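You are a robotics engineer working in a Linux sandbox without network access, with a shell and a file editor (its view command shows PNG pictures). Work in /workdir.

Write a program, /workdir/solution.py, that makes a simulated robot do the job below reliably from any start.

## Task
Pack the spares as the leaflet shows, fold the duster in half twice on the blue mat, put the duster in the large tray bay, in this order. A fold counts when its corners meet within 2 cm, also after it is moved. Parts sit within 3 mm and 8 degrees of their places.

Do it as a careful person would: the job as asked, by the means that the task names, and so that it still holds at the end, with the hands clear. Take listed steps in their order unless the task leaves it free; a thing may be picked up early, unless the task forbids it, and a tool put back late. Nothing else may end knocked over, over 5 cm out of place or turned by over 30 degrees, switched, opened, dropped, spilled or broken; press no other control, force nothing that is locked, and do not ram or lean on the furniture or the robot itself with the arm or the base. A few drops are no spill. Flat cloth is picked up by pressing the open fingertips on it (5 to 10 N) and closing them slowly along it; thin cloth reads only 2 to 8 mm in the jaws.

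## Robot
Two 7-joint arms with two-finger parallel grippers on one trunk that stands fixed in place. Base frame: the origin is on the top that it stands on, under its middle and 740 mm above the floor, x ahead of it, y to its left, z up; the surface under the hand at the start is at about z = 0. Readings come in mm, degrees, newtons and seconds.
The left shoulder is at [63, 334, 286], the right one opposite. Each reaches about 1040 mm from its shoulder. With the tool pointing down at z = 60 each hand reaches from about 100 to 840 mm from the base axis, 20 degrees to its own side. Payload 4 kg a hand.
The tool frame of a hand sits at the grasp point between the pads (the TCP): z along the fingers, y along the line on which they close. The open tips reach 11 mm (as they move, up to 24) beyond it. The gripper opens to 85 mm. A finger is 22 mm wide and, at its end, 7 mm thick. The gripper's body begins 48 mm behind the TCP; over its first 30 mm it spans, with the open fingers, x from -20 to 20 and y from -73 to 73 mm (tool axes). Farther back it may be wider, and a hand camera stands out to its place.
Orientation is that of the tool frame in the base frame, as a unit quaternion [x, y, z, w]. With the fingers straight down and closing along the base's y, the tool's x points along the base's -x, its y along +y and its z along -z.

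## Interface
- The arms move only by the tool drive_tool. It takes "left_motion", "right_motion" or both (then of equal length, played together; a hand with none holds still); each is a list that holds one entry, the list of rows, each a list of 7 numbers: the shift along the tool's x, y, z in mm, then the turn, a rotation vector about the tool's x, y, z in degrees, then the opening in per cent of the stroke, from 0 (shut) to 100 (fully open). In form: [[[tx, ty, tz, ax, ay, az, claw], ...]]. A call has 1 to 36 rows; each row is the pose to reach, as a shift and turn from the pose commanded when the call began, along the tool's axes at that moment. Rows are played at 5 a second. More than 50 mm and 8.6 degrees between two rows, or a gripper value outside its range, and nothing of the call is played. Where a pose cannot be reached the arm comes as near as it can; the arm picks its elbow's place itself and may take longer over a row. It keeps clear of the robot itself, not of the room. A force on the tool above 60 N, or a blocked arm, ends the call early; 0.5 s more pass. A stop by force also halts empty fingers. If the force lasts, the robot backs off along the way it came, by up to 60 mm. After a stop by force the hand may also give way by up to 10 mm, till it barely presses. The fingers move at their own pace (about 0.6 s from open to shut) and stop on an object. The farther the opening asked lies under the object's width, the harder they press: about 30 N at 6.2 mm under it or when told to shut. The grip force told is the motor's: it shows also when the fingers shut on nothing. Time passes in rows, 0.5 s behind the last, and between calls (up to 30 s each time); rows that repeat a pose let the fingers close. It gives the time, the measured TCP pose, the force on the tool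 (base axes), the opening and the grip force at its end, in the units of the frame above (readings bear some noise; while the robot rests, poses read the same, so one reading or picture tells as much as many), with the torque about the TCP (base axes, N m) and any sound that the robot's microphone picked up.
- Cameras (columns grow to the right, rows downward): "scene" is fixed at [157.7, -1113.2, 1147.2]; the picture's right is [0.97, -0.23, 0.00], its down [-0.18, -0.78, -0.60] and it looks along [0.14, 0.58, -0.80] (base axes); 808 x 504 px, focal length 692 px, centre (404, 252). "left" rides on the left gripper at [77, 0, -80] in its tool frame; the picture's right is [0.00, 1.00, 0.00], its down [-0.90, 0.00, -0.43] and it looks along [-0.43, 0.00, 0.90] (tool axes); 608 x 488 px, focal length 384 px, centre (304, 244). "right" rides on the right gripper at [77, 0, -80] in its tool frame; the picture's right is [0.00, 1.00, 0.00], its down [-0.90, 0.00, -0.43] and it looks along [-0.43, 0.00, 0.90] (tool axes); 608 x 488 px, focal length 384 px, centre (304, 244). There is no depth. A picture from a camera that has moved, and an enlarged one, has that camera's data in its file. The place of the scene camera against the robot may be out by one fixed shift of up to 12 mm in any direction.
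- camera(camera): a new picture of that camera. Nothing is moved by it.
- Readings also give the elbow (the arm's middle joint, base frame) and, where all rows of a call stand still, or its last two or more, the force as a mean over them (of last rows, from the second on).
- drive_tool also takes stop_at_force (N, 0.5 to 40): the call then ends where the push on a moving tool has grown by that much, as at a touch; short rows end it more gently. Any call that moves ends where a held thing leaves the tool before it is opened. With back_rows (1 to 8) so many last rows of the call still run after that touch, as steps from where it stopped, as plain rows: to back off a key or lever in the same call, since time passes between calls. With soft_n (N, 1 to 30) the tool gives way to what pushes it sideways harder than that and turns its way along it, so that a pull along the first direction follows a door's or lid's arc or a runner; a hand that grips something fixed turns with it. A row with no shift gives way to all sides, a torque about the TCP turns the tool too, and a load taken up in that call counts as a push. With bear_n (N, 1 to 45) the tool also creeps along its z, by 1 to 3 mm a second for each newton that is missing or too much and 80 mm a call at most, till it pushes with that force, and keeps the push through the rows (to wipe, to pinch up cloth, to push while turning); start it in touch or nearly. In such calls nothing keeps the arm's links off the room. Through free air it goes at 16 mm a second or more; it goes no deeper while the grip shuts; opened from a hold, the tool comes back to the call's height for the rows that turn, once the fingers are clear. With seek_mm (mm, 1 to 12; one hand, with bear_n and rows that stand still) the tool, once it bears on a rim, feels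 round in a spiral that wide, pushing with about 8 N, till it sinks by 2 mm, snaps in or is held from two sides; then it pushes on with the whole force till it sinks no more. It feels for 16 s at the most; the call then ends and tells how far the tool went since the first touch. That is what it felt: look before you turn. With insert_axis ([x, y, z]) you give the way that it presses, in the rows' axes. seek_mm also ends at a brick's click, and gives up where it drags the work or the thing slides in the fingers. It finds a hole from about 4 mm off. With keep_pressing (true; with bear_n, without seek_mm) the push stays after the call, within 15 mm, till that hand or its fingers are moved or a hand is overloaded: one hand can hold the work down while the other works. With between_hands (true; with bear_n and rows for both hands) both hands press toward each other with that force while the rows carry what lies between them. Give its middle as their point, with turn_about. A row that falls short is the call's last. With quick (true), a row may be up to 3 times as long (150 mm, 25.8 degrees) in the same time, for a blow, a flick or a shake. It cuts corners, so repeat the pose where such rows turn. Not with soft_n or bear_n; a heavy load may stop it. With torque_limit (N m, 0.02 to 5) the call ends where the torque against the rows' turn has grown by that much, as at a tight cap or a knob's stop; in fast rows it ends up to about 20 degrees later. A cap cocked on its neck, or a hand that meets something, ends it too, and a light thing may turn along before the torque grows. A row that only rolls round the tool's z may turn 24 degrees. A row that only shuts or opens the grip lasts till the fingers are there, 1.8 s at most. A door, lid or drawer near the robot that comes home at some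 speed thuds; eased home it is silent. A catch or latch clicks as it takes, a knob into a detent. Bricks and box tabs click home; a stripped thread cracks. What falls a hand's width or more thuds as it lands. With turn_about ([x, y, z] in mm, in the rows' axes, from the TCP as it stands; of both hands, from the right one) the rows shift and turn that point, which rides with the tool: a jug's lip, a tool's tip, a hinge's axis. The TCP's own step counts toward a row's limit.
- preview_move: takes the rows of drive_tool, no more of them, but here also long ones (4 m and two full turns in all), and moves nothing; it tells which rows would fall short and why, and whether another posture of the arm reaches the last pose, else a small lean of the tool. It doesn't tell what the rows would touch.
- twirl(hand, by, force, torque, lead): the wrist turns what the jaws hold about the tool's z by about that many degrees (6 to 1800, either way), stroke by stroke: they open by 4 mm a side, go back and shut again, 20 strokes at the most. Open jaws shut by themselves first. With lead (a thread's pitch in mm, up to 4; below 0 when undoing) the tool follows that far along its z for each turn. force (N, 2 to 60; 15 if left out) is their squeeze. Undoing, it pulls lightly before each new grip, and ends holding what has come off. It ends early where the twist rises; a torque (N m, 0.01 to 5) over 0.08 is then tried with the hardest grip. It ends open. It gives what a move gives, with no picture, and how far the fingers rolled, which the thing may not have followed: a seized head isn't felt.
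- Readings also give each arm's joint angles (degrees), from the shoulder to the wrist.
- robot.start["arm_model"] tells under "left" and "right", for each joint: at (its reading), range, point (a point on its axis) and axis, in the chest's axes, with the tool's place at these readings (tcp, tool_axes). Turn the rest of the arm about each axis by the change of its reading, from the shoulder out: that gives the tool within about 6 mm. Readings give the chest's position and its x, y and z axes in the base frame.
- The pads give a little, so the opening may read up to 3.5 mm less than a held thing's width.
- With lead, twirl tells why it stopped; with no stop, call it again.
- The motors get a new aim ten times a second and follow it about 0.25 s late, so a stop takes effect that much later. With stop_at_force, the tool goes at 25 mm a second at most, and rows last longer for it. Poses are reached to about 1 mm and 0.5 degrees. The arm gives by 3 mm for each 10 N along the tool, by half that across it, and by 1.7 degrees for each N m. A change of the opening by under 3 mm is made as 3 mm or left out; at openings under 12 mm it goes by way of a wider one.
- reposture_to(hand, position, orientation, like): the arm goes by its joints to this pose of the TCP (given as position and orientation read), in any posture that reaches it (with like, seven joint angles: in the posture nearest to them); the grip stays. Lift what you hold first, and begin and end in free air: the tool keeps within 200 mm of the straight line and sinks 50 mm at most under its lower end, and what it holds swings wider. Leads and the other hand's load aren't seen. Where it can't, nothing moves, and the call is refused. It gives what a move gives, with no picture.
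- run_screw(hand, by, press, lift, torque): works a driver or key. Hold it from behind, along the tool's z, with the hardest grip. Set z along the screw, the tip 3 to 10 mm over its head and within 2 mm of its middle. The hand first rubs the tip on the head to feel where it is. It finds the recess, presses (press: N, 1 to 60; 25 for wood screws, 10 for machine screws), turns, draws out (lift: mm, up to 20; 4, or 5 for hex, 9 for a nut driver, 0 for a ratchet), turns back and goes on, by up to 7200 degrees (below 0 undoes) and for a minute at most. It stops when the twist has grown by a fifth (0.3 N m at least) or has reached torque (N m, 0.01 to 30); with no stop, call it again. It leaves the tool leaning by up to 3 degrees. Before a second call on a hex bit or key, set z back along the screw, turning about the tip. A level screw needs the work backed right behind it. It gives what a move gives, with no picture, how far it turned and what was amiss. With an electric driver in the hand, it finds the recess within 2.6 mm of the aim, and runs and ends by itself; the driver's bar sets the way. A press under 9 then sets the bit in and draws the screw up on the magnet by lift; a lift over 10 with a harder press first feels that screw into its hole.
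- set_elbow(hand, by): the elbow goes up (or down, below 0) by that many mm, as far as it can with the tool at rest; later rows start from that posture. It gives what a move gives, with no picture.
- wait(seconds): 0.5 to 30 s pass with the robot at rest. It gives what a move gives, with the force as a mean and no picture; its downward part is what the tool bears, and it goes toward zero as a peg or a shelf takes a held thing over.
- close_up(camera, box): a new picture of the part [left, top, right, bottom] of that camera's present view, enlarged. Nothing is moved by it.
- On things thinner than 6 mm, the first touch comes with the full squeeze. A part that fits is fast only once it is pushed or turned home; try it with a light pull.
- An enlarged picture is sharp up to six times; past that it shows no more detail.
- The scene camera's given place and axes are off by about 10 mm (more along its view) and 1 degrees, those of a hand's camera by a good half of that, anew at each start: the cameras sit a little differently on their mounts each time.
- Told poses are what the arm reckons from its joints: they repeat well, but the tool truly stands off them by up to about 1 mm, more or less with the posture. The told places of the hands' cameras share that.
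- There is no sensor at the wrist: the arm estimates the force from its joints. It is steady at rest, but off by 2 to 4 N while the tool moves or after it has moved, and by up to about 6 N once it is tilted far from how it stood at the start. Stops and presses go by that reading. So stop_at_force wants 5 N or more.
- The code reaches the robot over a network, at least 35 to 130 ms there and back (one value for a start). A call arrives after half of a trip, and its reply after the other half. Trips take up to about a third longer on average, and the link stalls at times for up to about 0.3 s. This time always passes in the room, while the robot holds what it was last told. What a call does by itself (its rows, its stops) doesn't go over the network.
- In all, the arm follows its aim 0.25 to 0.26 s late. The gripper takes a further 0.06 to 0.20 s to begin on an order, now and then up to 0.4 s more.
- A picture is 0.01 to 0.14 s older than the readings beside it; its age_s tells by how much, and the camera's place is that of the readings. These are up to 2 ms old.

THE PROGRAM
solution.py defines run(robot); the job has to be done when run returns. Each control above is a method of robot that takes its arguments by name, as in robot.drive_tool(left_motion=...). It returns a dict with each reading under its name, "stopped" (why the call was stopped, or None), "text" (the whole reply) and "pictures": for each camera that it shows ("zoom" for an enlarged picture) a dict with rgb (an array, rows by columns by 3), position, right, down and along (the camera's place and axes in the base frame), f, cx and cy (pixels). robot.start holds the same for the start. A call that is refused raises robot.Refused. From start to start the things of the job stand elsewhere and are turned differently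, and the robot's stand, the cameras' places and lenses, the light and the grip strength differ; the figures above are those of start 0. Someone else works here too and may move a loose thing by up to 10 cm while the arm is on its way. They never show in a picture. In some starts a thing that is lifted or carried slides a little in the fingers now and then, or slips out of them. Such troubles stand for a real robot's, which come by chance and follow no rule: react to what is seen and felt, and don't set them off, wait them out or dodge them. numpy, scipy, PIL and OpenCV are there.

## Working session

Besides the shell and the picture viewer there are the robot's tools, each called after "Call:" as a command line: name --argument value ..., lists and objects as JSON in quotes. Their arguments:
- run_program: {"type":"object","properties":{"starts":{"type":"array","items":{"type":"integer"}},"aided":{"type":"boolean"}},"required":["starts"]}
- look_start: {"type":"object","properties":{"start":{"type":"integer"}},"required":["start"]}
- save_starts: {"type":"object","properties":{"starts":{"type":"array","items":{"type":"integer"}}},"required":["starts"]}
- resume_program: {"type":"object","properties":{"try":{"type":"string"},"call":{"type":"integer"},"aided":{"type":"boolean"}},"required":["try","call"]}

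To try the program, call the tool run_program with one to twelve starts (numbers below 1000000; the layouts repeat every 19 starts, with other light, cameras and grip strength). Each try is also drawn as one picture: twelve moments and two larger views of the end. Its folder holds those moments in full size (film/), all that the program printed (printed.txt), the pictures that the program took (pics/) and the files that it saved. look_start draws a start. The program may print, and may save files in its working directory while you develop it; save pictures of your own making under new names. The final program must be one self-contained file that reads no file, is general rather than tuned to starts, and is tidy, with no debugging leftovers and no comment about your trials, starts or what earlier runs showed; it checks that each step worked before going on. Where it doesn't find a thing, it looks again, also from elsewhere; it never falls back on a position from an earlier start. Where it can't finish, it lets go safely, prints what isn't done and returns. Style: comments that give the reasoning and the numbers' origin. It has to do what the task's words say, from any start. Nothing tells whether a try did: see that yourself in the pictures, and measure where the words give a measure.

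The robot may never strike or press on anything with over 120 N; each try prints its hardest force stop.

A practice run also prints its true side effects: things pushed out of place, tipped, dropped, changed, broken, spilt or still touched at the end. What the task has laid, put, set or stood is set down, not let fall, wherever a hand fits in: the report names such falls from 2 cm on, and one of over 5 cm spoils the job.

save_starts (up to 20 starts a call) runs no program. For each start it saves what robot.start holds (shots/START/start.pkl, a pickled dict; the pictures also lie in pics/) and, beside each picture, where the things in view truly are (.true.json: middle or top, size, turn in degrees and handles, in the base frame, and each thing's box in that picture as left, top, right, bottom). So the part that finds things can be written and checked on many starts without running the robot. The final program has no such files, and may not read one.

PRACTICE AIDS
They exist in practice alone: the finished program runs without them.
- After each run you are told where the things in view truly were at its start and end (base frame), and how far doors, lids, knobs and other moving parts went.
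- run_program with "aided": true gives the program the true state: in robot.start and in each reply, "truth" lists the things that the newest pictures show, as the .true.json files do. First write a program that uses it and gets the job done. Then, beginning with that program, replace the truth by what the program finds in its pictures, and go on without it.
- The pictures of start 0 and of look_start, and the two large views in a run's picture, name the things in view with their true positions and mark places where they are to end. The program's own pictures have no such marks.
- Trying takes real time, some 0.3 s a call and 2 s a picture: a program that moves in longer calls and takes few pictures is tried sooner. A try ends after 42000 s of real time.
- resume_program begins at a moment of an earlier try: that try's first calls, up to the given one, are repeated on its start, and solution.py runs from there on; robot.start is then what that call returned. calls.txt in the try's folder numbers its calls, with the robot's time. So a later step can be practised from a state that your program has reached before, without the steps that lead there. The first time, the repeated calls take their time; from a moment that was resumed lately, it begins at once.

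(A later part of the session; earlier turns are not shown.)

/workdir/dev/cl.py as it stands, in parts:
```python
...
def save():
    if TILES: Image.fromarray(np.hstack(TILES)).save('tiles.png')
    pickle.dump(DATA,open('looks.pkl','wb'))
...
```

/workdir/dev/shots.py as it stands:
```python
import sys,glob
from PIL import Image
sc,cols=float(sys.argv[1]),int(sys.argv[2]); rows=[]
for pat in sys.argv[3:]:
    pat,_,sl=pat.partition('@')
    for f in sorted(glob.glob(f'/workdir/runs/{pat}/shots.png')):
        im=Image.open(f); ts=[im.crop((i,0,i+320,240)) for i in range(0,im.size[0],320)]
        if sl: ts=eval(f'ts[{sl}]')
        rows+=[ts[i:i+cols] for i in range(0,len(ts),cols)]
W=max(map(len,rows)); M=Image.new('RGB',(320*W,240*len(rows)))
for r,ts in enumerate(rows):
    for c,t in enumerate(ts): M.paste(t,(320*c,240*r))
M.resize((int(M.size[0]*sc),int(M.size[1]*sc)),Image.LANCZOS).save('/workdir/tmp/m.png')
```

```bash
cd /workdir
cat dev/ex.py dev/dv.py | cut -c1-220; python3 -c "
from PIL import Image
for s in (24,25): print(Image.open(f'/workdir/runs/175_start{s}/shots.png').size)"; nproc
```

```text
"""dev: experiment helpers"""
import sys,os,re; sys.path.insert(0,'/workdir/dev')
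import dv, cl, main, numpy as np, cv2
from main import *
from PIL import Image
def variant(vs,first):
    return vs[(int(re.search(r'runs/(\d+)_',os.getcwd()).group(1))-first)%len(vs)]
SHOTS=[]
def keep(im,text='',size=(320,240)):
    im=cv2.resize(np.clip(im,0,255).astype(np.uint8),size,interpolation=cv2.INTER_AREA)
    cv2.putText(im,text,(2,12),0,.45,(255,255,255),1,cv2.LINE_AA); SHOTS.append(im)
    Image.fromarray(np.hstack(SHOTS)).save('shots.png')
def zoom(b,hand,target,half,text=''):
    pic=b.robot.camera(camera=hand)['pictures'][hand] if not hasattr(b,'_v') else None
    v=View(pic,b.mount[hand]); x,y=v.project(target); s=half*v.f/np.linalg.norm(target-v.place)
    box=[int(max(x-s*4/3,0)),int(max(y-s,0)),int(min(x+s*4/3,607)),int(min(y+s,487))]
    r=b.robot.close_up(camera=hand,box=box); keep(r['pictures']['zoom']['rgb'],text); return r
def truth(b,r=None):
    r=r or b.robot.camera(camera='scene')
    t=next((t for t in r.get('truth',[]) if t['name']=='duster'),None)
    if not t or 'own_corners' not in t: return None
    C=np.array(t['own_corners']); return np.c_[b.mat.local(C),C[:,2]]
def show(C): return 'none' if C is None else ' '.join(','.join(str(int(round(x))) for x in c) for c in C)+f' |{cl.spread_of(C):.0f}'
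def setup(robot,run,call):
    b=dv.restore(robot,run,call); a=b.arms
    for h in HANDS: a.aim[h]=a.measured(h,135).but(gap=a.width(h) if a.width(h)>12 else 0)
    return b,Folder(b),a,b.mat
def hem_at(o,p,inward):
    f=Frame(p,bearing(inward)); x,y=f.local(o.points).T
    m=(abs(y)<11)&(abs(x)<45); return f(np.median(x[m]),0,CLOTH_TOP)
def shove2(b,hem,inward,yaw,G,roll,force,out=8,hand='right',step=4):
    a=b.arms; w=G+out; yaw=135+wrap(yaw-135)
    g=Pose.of_tips(hem+(G-w/2)*inward,yaw,roll*inward,w)
    way=heading(yaw)*np.sign(heading(yaw)@(SHOULDER[hand]-hem))
    for _ in range(3): g=Pose.of_tips(hem+(G-w/2)*inward,yaw,Pose(g.place,yaw,roll*inward).eased(hand,way).lean,w)
    a.go(**{hand:g.shifted(60*UP)}); a.go(15.,**{hand:g.shifted(12*UP)}); a.touch(hand,21)
    gaps=[w,w,w,*np.arange(w-step,12.5,-step),0,0,0]
    a.play({hand:[a.aim[hand].shifted(inward*(w-max(x,8))/2).but(gap=x) for x in gaps]},bear_n=force)
    return g,w
def unshove(b,g,w,inward,hand='right'):
    a=b.arms; p=a.aim[hand]
    a.play({hand:[p.shifted(-inward*(x-4)/2+1*UP).but(gap=x) for x in (14,22,30,w)]}); a.lift(70,hand,step=15)
def top(F,p,text,h=330,hand='left'):
    F.bench.park('left' if hand=='right' else 'right')
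    o=F.view_of(hand,p,h); keep(o.view.plan(o.view.rgb,Frame(p,F.mat.yaw+90),8,160,1)[40:280],text); return o
SV=[]
def side(b,p,text,k=1):
    if not SV: SV.append(View(b.robot.camera(camera='scene')['pictures']['scene']))
    x,y=SV[0].project(p)
    r=b.robot.close_up(camera='scene',box=[int(x-80*k),int(y-60*k),int(x+80*k),int(y+60*k)]); keep(r['pictures']['zoom']['rgb'],text); print(text,show(truth(b,r)),b.arms.width('right'))
def shove3(b,hem,inward,yaw,G,h,force,end=0,look=None,out=8,r0=None,hand='right'):
    """roll grows so that both tips stay down on a step of h mm"""
    a=b.arms; w=G+out; yaw=135+wrap(yaw-135)
    way=heading(yaw)*np.sign(heading(yaw)@(SHOULDER[hand]-hem))
    def pose(x):
        roll=r0 if r0 is not None else np.degrees(h/(max(x,14)+7)); tips=at_height(hem,MAT_TOP+h/2)+(G-max(x,8)/2)*inward
        g=Pose.of_tips(tips,yaw,roll*inward,x)
        for _ in range(3): g=Pose.of_tips(tips,yaw,Pose(g.place,yaw,roll*inward).eased(hand,way).lean,x)
        return g
    g=pose(w)
    a.go(**{hand:g.shifted(60*UP)}); a.go(15.,**{hand:g.shifted(12*UP)}); a.touch(hand,21)
    gaps=[w,w,w,*np.arange(w-4,max(12.5,end),-4),end,end,end]
    parts=[gaps] if look is None else [[x for x in gaps if lo<=x<hi] for hi,lo in((99,36),(36,22),(22,13),(13,0))]
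    for part in parts:
        dz=a.aim[hand].place[2]-pose(a.aim[hand].gap).place[2]
        a.play({hand:[pose(x).shifted(dz*UP) for x in part]},bear_n=force)
        if look: look(part[-1])
    return g,w
def pat(F,*ps,n=10,yaw=225,hand='right'):
    a=F.arms
    for p in ps:
        a.go(**{hand:F.reach(hand,at_height(p,45),yaw)}); a.go(10.,**{hand:F.reach(hand,at_height(p,12),yaw)}); a.touch(hand,14,n); a.lift(70,hand,step=20)
FLAT={0:75,13:122,4:159,6:129}
def corner_err(b,q):
    """true corners against the quad's: (du,dv outward-positive, z)"""
    C=truth(b)
    if C is None: return 'none'
    Q=b.mat.local(q); out=[]
    for k in range(4):
        i=np.linalg.norm(C[:,:2]-Q[k],axis=1).argmin(); s=np.sign(Q[k]-Q.mean(0))
        out.append(','.join(str(int(round(x))) for x in (*((C[i,:2]-Q[k])*s),C[i,2])))
    return '  '.join(out)
def zooms(b,o,ps,half,hand='left',text=''):
    v=o.view
    for p in ps:
        x,y=v.project(p); s=half*v.f/np.linalg.norm(p-v.place)
        r=b.robot.close_up(camera=hand,box=[int(max(x-s*4/3,0)),int(max(y-s,0)),int(min(x+s*4/3,607)),int(min(y+s,487))]); keep(r['pictures']['zoom']['rgb'],text)
def snaps(b,k=1.0):
    """scene close-up + truth at each log(..., snap=1)"""
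    def snap(text,v):
        if v!=1: keep(v.rgb[130:430,104:504],f'{dv.start_no()}'+text); return ''
        if not SV: SV.append(View(b.robot.camera(camera='scene')['pictures']['scene']))
        p=b.arms.measured('right').place.copy(); p[2]=max(p[2]-90,15); x,y=SV[0].project(p)
        r=b.robot.close_up(camera='scene',box=[int(x-80*k),int(y-60*k),int(x+80*k),int(y+60*k)]); keep(r['pictures']['zoom']['rgb'],f'{dv.start_no()}'+text)
        return show(truth(b,r))
    dv.SNAP[0]=snap
    _m=Folder.measure
    def measure(s,hand,place,height,*x,**y):
        o,q=_m(s,hand,place,height,*x,**y)
        c=q.mean(0); big=max(lengths(q))>200
        im=o.view.plan(o.view.rgb,Frame(c,s.mat.yaw-90),8,200 if big else 107,1.25 if big else 2/3)
        keep(im[40:280,::-1],f'{dv.start_no()} top'); return o,q
    Folder.measure=measure
def sidev(b,p,text,k=1):
    if not SV: SV.append(View(b.robot.camera(camera='scene')['pictures']['scene']))
    x,y=SV[0].project(p)
    r=b.robot.close_up(camera='scene',box=[int(x-80*k),int(y-60*k),int(x+80*k),int(y+60*k)]); keep(r['pictures']['zoom']['rgb'],f'{dv.start_no()} '+text)
    C=truth(b,r); return C
ORDER=[None]
def order(C):
    """B_right,T_right,T_left,B_left from a half-fold: c_i neighbours in the list are hem neighbours"""
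    r=[i for i in range(4) if C[i,0]>C[:,0].mean()]; l=[i for i in range(4) if i not in r]
    nb=lambda i:[j for j in l if (j-i)%2][0]
    r.sort(key=lambda i:C[i,2]+C[nb(i),2]); ORDER[0]=[r[0],r[1],nb(r[1]),nb(r[0])]
def rep(b,p,text,hand='left',pic=True):
    C=sidev(b,p,text) if pic else truth(b)
    if C is None: print(text,'none'); return
    if ORDER[0] is None: order(C)
    C=C[ORDER[0]]; i=lambda v:','.join(str(int(round(x))) for x in v)
    print(f'{text}: Br {i(C[0])} Tr{i(C[1]-C[0])} Bl {i(C[3])} Tl{i(C[2]-C[3])} |{cl.spread_of(C):.0f} w{b.arms.width(hand)}')
    return C
def line(b,r=None):
    C=truth(b,r)
    if C is None: return 'none'
    if ORDER[0] is None: order(C)
    C=C[ORDER[0]]; i=lambda v:','.join(str(int(round(x))) for x in v)
    return f'Br {i(C[0])} Tr{i(C[1]-C[0])} Bl {i(C[3])} Tl{i(C[2]-C[3])} |{cl.spread_of(C):.0f}'
def snaps2(b,k=1.0):
    def snap(text,v):
        if v!=1: keep(v.rgb[:456],f'{dv.start_no()}'+text); return ''
        if not SV: SV.append(View(b.robot.camera(camera='scene')['pictures']['scene']))
        h=min(HANDS,key=lambda h:np.linalg.norm((b.arms.measured(h).place-b.mat(120,60,100))*(1,1,2))*(0.3 if b.arms.width(h)>1 else 1))
        p=b.arms.measured(h).place.copy(); p[2]=max(p[2]*0.5-10,15); x,y=SV[0].project(p)
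        r=b.robot.close_up(camera='scene',box=[int(x-80*k),int(y-60*k),int(x+80*k),int(y+60*k)]); keep(r['pictures']['zoom']['rgb'],f'{dv.start_no()}'+text)
        return line(b,r)
    dv.SNAP[0]=snap
    _m=Folder.measure
    def measure(s,hand,place,height,*x,**y):
        o,q=_m(s,hand,place,height,*x,**y)
        c=q.mean(0); big=max(lengths(q))>200
        im=o.view.plan(o.view.rgb,Frame(c,s.mat.yaw-90),8,200 if big else 107,1.25 if big else 2/3)
        keep(im[40:280,::-1][::-1,::-1].copy() if 0 else im[40:280,::-1],f'{dv.start_no()} top')
        T=cl.TRUTH[0]
        if T and 'own_corners' in T: dv.log('  state',line(b,{'truth':[T]}))
        return o,q
    Folder.measure=measure
def tail(n=14):
    print('\n'.join(l for l in dv.LOG if not l.startswith((' truth',' measure')))[-1500:])
import sys,os,pickle,re; sys.path.insert(0,'/workdir/dev')
import numpy as np, importlib, main
importlib.reload(main)
np.set_printoptions(precision=1,suppress=True,linewidth=170)
def fmt(w):
    if isinstance(w,(float,np.floating)): return f'{w:.2f}'.rstrip('0').rstrip('.')
    return str(w)
LOG=[]; BENCH=[]
SNAP=[None]
def log(*w,show=False,snap=0):
    if snap and SNAP[0]: w=(*w,SNAP[0](w[0],snap))
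    s=' '.join(map(fmt,w)); LOG.append(s)
    with open('log.txt','a') as f: f.write(f'[{CALLS[0]}] '+s+'\n')
    if (show and not QUIET) or VERBOSE: print(s)
    if BENCH and BENCH[0].tray is not None:
        b=BENCH[0]; pickle.dump(dict(mount=b.mount,white=b.white,tray=(b.tray.centre,b.tray.yaw),mat=b.mat and (b.mat.centre,b.mat.yaw)),open('bench.pkl','wb'))
VERBOSE=False; QUIET=False; CALLS=[0]
main.log=log
_init=main.Bench.__init__
class Counted:
    def __init__(s,r): s._r=r
    def __getattr__(s,k):
        a=getattr(s._r,k)
        if not callable(a) or k=='Refused': return a
        def f(*x,**y):
            CALLS[0]+=1; r=a(*x,**y)
            if 'left_joint angles' in r:
                with open('joints.txt','a') as fj: fj.write(f"{CALLS[0]} "+' | '.join(' '.join(f'{x:.0f}' for x in (*r[h+'_position'],))+' : '+' '.join(f'{x:.0f}' for x in r[h+'_joint angles']) for h in main.HANDS)+'\n')
            if k=='drive_tool':
                st=r['stopped']; note=[]
                if st and 'as was asked' not in st: note.append(st[:150])
                for h in main.HANDS:
                    F=np.array(r[h+'_contact_force'])
                    if np.linalg.norm(F)>12: note.append(f'{h} F {F}')
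                    if r[h+'_elbow'][2]<260: note.append(f"{h} elbow {r[h+'_elbow']}")
                note+=[f'{q}: {str(r[q])[:100]}' for q in r if not q.startswith(('stops so far','left_','right_','chest','time_s','text','truth','pictures','stopped','left joints allow','right joints allow'))]
                if note: log('  !!',*note)
            return r
        return f
def init(s,robot): _init(s,Counted(robot)); BENCH[:]=[s]
main.Bench.__init__=init
def start_no(): return int(re.search(r'start(\d+)',os.getcwd()).group(1))
def restore(robot,run,call=0):
    """Bench with the calibration of an earlier try, for resume_program"""
    b=main.Bench(robot); d=pickle.load(open(f'/workdir/runs/{run}/bench.pkl','rb')); CALLS[0]=call
    b.mount,b.white,b.tray=d['mount'],d['white'],main.Frame(*d['tray']); b.mat=d['mat'] and main.Frame(*d['mat'])
    return b
_play=main.Arms.play
def play(s,rows,**o):
    ok=_play(s,rows,**o)
    if not ok and not s.now['stopped']: log('  !! short',*[(h[0],(s.measured(h).place-r[-1].place).round().tolist()) for h,r in rows.items()])
    return ok
main.Arms.play=play
(960, 240)
(1280, 240)
2
```

```bash
cd /workdir && python3 dev/shots.py 0.8 4 '175_start2[45]' ; ls runs/175_start24/pics | tail -30 | tr '\n' ' '
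```

```text
159_left.json 159_left.png 161_left.json 161_left.png 169_scene.json 169_scene.png 174_scene.json 174_scene.png 175_zoom.json 175_zoom.png 177_left.json 177_left.png 183_scene.json 183_scene.png 185_left.json 185_left.png 187_left.json 187_left.png 189_left.json 189_left.png 198_scene.json 198_scene.png 201_zoom.json 201_zoom.png 208_right.json 208_right.png 210_right.json 210_right.png 212_right.json 212_right.png 
```

View /workdir/tmp/m.png

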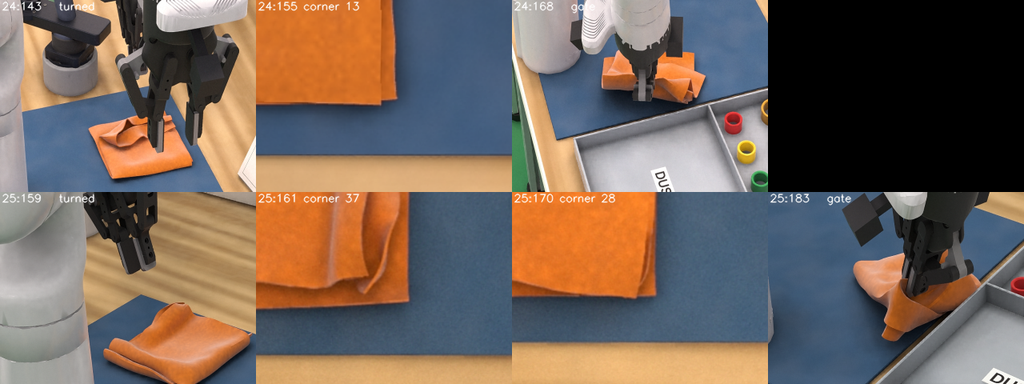

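```bash
cd /workdir && ls runs/175_start25/pics | tail -14 | tr '\n' ' '; python3 - <<'E'
from PIL import Image
import glob
fs=['runs/175_start24/pics/189_left.png','runs/175_start24/pics/201_zoom.png','runs/175_start24/pics/208_right.png']
p=sorted(glob.glob('runs/175_start25/pics/*.png'))
fs+=[[f for f in p if 'left' in f][-1],[f for f in p if 'zoom' in f][-1],[f for f in p if 'right' in f][-1]]
m=Image.new('RGB',(1380,740))
for i,f in enumerate(fs): m.paste(Image.open(f).resize((460,370)),(i%3*460,i//3*370))
m.save('tmp/m.png')
E
```

```text
202_left.json 202_left.png 204_left.json 204_left.png 213_scene.json 213_scene.png 216_zoom.json 216_zoom.png 223_right.json 223_right.png 225_right.json 225_right.png 227_right.json 227_right.png 
```

View /workdir/tmp/m.png

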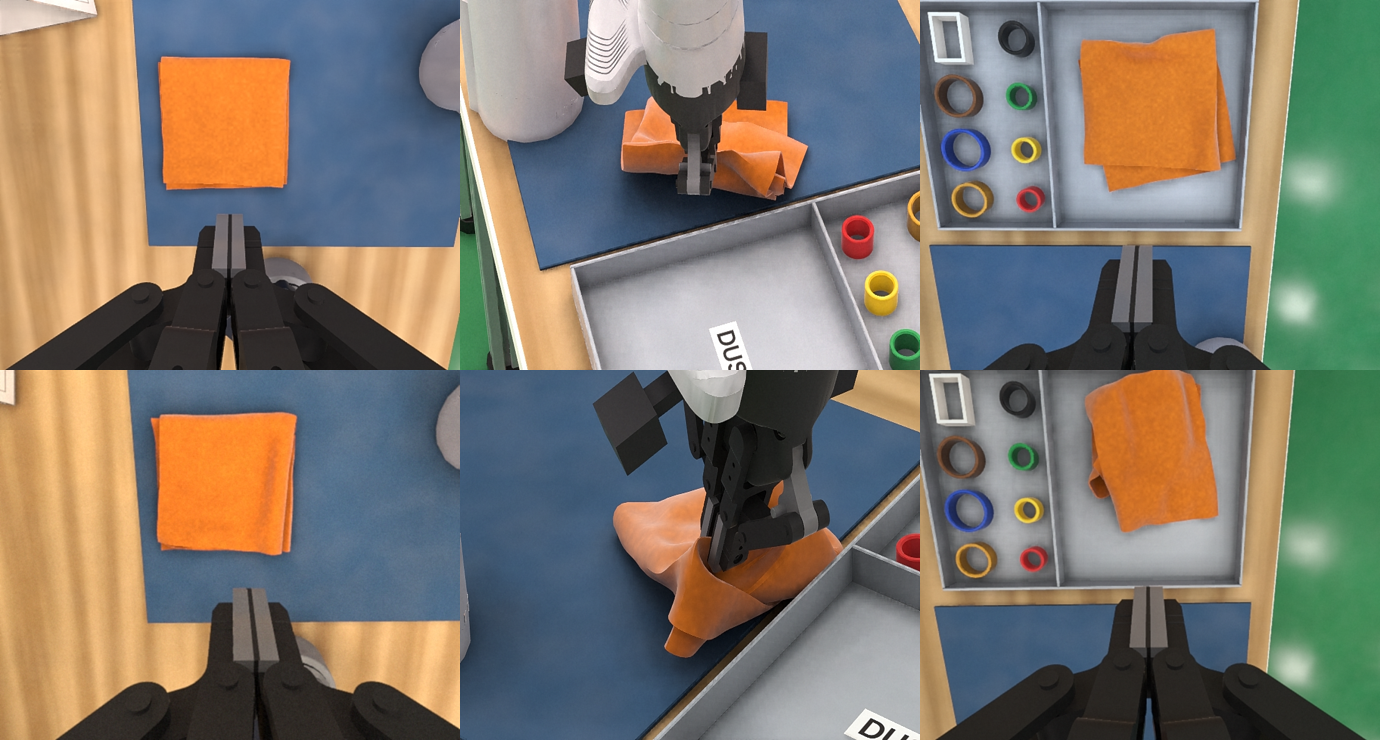

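```bash
cd /workdir && for r in 107 108 159; do for d in runs/${r}_*; do echo == $d; tail -12 $d/printed.txt | cut -c1-170; done; done; grep -h -i "shoved\|fetched\|raised\|lifted" runs/143_*/log.txt | cut -c1-110 | head -40
```

```text
== runs/107_start6
    o,q=F.measure('left',mat(-30,85),330)
        ~~~~~~~~~^^^^^^^^^^^^^^^^^^^^^^^^
  File "/workdir/dev/ex.py", line 144, in measure
    if T and 'own_corners' in T: dv.log('  state',line(b,{'truth':[T]}))
                                                  ~~~~^^^^^^^^^^^^^^^^^
  File "/workdir/dev/ex.py", line 125, in line
    if ORDER[0] is None: order(C)
                         ~~~~~^^^
  File "/workdir/dev/ex.py", line 114, in order
    r.sort(key=lambda i:C[i,2]+C[nb(i),2]); ORDER[0]=[r[0],r[1],nb(r[1]),nb(r[0])]
                                                           ~^^^
IndexError: list index out of range
== runs/108_start0
 probed Br -88,151,11 Tr-9,-1,-4 Bl -99,155,4 Tl-4,5,2 |18
  !! right F [ 4.  -2.6 12.2]
  shoved 36 0.65 10.1 10.1
  !! right F [ 5.8 -4.  12.3]
  shoved 45 0.65 10.4 10.1
  shoved 52 0.65 10.4 10.1
  raised 10.1 0 
  hung 10.1 Br -65,157,101 Tr7,-8,-14 Bl -38,152,78 Tl-21,5,-1 |36
  held 10.1 Br 270,3,9 Tr-4,-11,-4 Bl 294,-4,5 Tl-9,8,1 |28
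  open Br 268,0,9 Tr-3,-11,-4 Bl 295,-4,5 Tl-11,7,0 |31
  !! right F [-2.3  2.9 15.8]
  state Br 272,1,9 Tr-4,-14,-4 Bl 294,-2,5 Tl-13,5,0 |28
== runs/159_start5
  !! short ('l', [5.0, -5.0, 21.0])
  state over 81,35,5 34,53,27 -83,151,7 -101,144,12 |212
  state turned 80,35,7 33,54,28 -83,151,7 -101,144,12 |211
  state smoothed 72,24,5 31,64,34 -85,151,7 -101,144,12 |210
  state patted 72,24,5 31,64,34 -85,151,7 -101,144,12 |210
  clamped 2.34 7.2
  state shut 44,52,6 4,80,38 -90,148,8 -102,144,13 |172
  state raised 56,44,19 33,76,50 -77,154,6 -92,150,10 |183
  state gate 208,-96,45 192,-55,76 116,43,7 100,42,11 |179
  state on rim 332,-97,35 303,-72,68 197,-3,24 181,-9,13 |176
  state in 440,-93,13 418,-73,46 298,-8,7 282,-13,12 |177
  state end 440,-98,16 424,-75,44 298,-8,8 282,-13,13 |179
[199]   shoved 50 0.99 3.1 3.1
[201]   raised 3.1 0 113,144,38 114,155,51 -98,162,8 -105,157,8 |223
[236]   shoved 60 1.06 6.7 3.9
[238]   raised 3.9 0 -50,117,96 -55,109,66 -48,116,59 -54,107,52 |45
[242]   shoved 50 1.49 8 7.2
[245]   shoved 59 1.49 8.8 8.8
[248]   shoved 66 1.49 6.4 6
[250]   raised 3.6 0 78,137,67 80,156,69 -98,162,14 -110,156,6 |200
[285]   shoved 60 0.86 7.2 6.4
[287]   raised 5.6 0 -57,117,72 -65,112,83 -54,119,57 -60,109,47 |36
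[196]   shoved 50 0.89 6.5 6.1
[199]   shoved 59 0.89 6.5 6.5
[202]   shoved 66 0.89 3.6 3.2
[204]   raised 3.2 0 94,134,43 105,162,61 -100,164,8 -107,158,9 |218
[239]   shoved 60 1.06 8.3 7.6
[242]   shoved 69 1.06 7.2 6.8
[244]   raised 4.3 0 -33,120,81 -43,113,74 -45,111,75 -55,101,77 |29
[262]   shoved 50 1.89 8.8 7.5
[265]   shoved 59 1.89 7.2 7.2
[268]   shoved 66 1.89 6.5 6.5
[270]   raised 6 0 77,139,56 79,125,65 -106,157,18 -107,157,4 |198
[305]   shoved 60 1.26 6.5 5.2
[307]   raised 5.2 0 -53,118,82 -57,108,63 -58,107,58 -58,106,49 |35
[255]   shoved 50 1.29 6.8 6.5
[258]   shoved 59 1.29 7.6 7.2
[261]   shoved 66 1.29 6.8 6.8
[263]   raised 6.1 0 89,120,57 108,147,57 -99,159,4 -99,141,6 |214
[299]   shoved 60 1.66 4.9 4.9
[301]   raised 4.9 0 -100,105,72 -88,130,79 -100,107,44 -106,149,4 |82
[159]   shoved 50 0.79 6.4 6.4
[162]   shoved 59 0.79 3.2 3.2
[164]   raised 3.2 0 96,146,47 102,153,48 -97,160,9 -105,154,10 |211
[199]   shoved 60 1.16 4.4 4.4
[201]   raised 4.4 0 -42,130,81 -53,112,66 -47,116,60 -53,110,59 |32
[169]   shoved 50 0.59 8.2 7.1
[172]   shoved 59 0.59 3.7 3.1
[174]   raised 3.1 0 96,150,40 98,155,47 -99,160,6 -101,156,4 |203
[209]   shoved 60 1.16 7.5 6.5
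[211]   raised 6.5 0 -53,117,98 -58,112,57 -55,114,50 -59,109,53 |48
[184]   shoved 50 0.89 4.7 3.1
```

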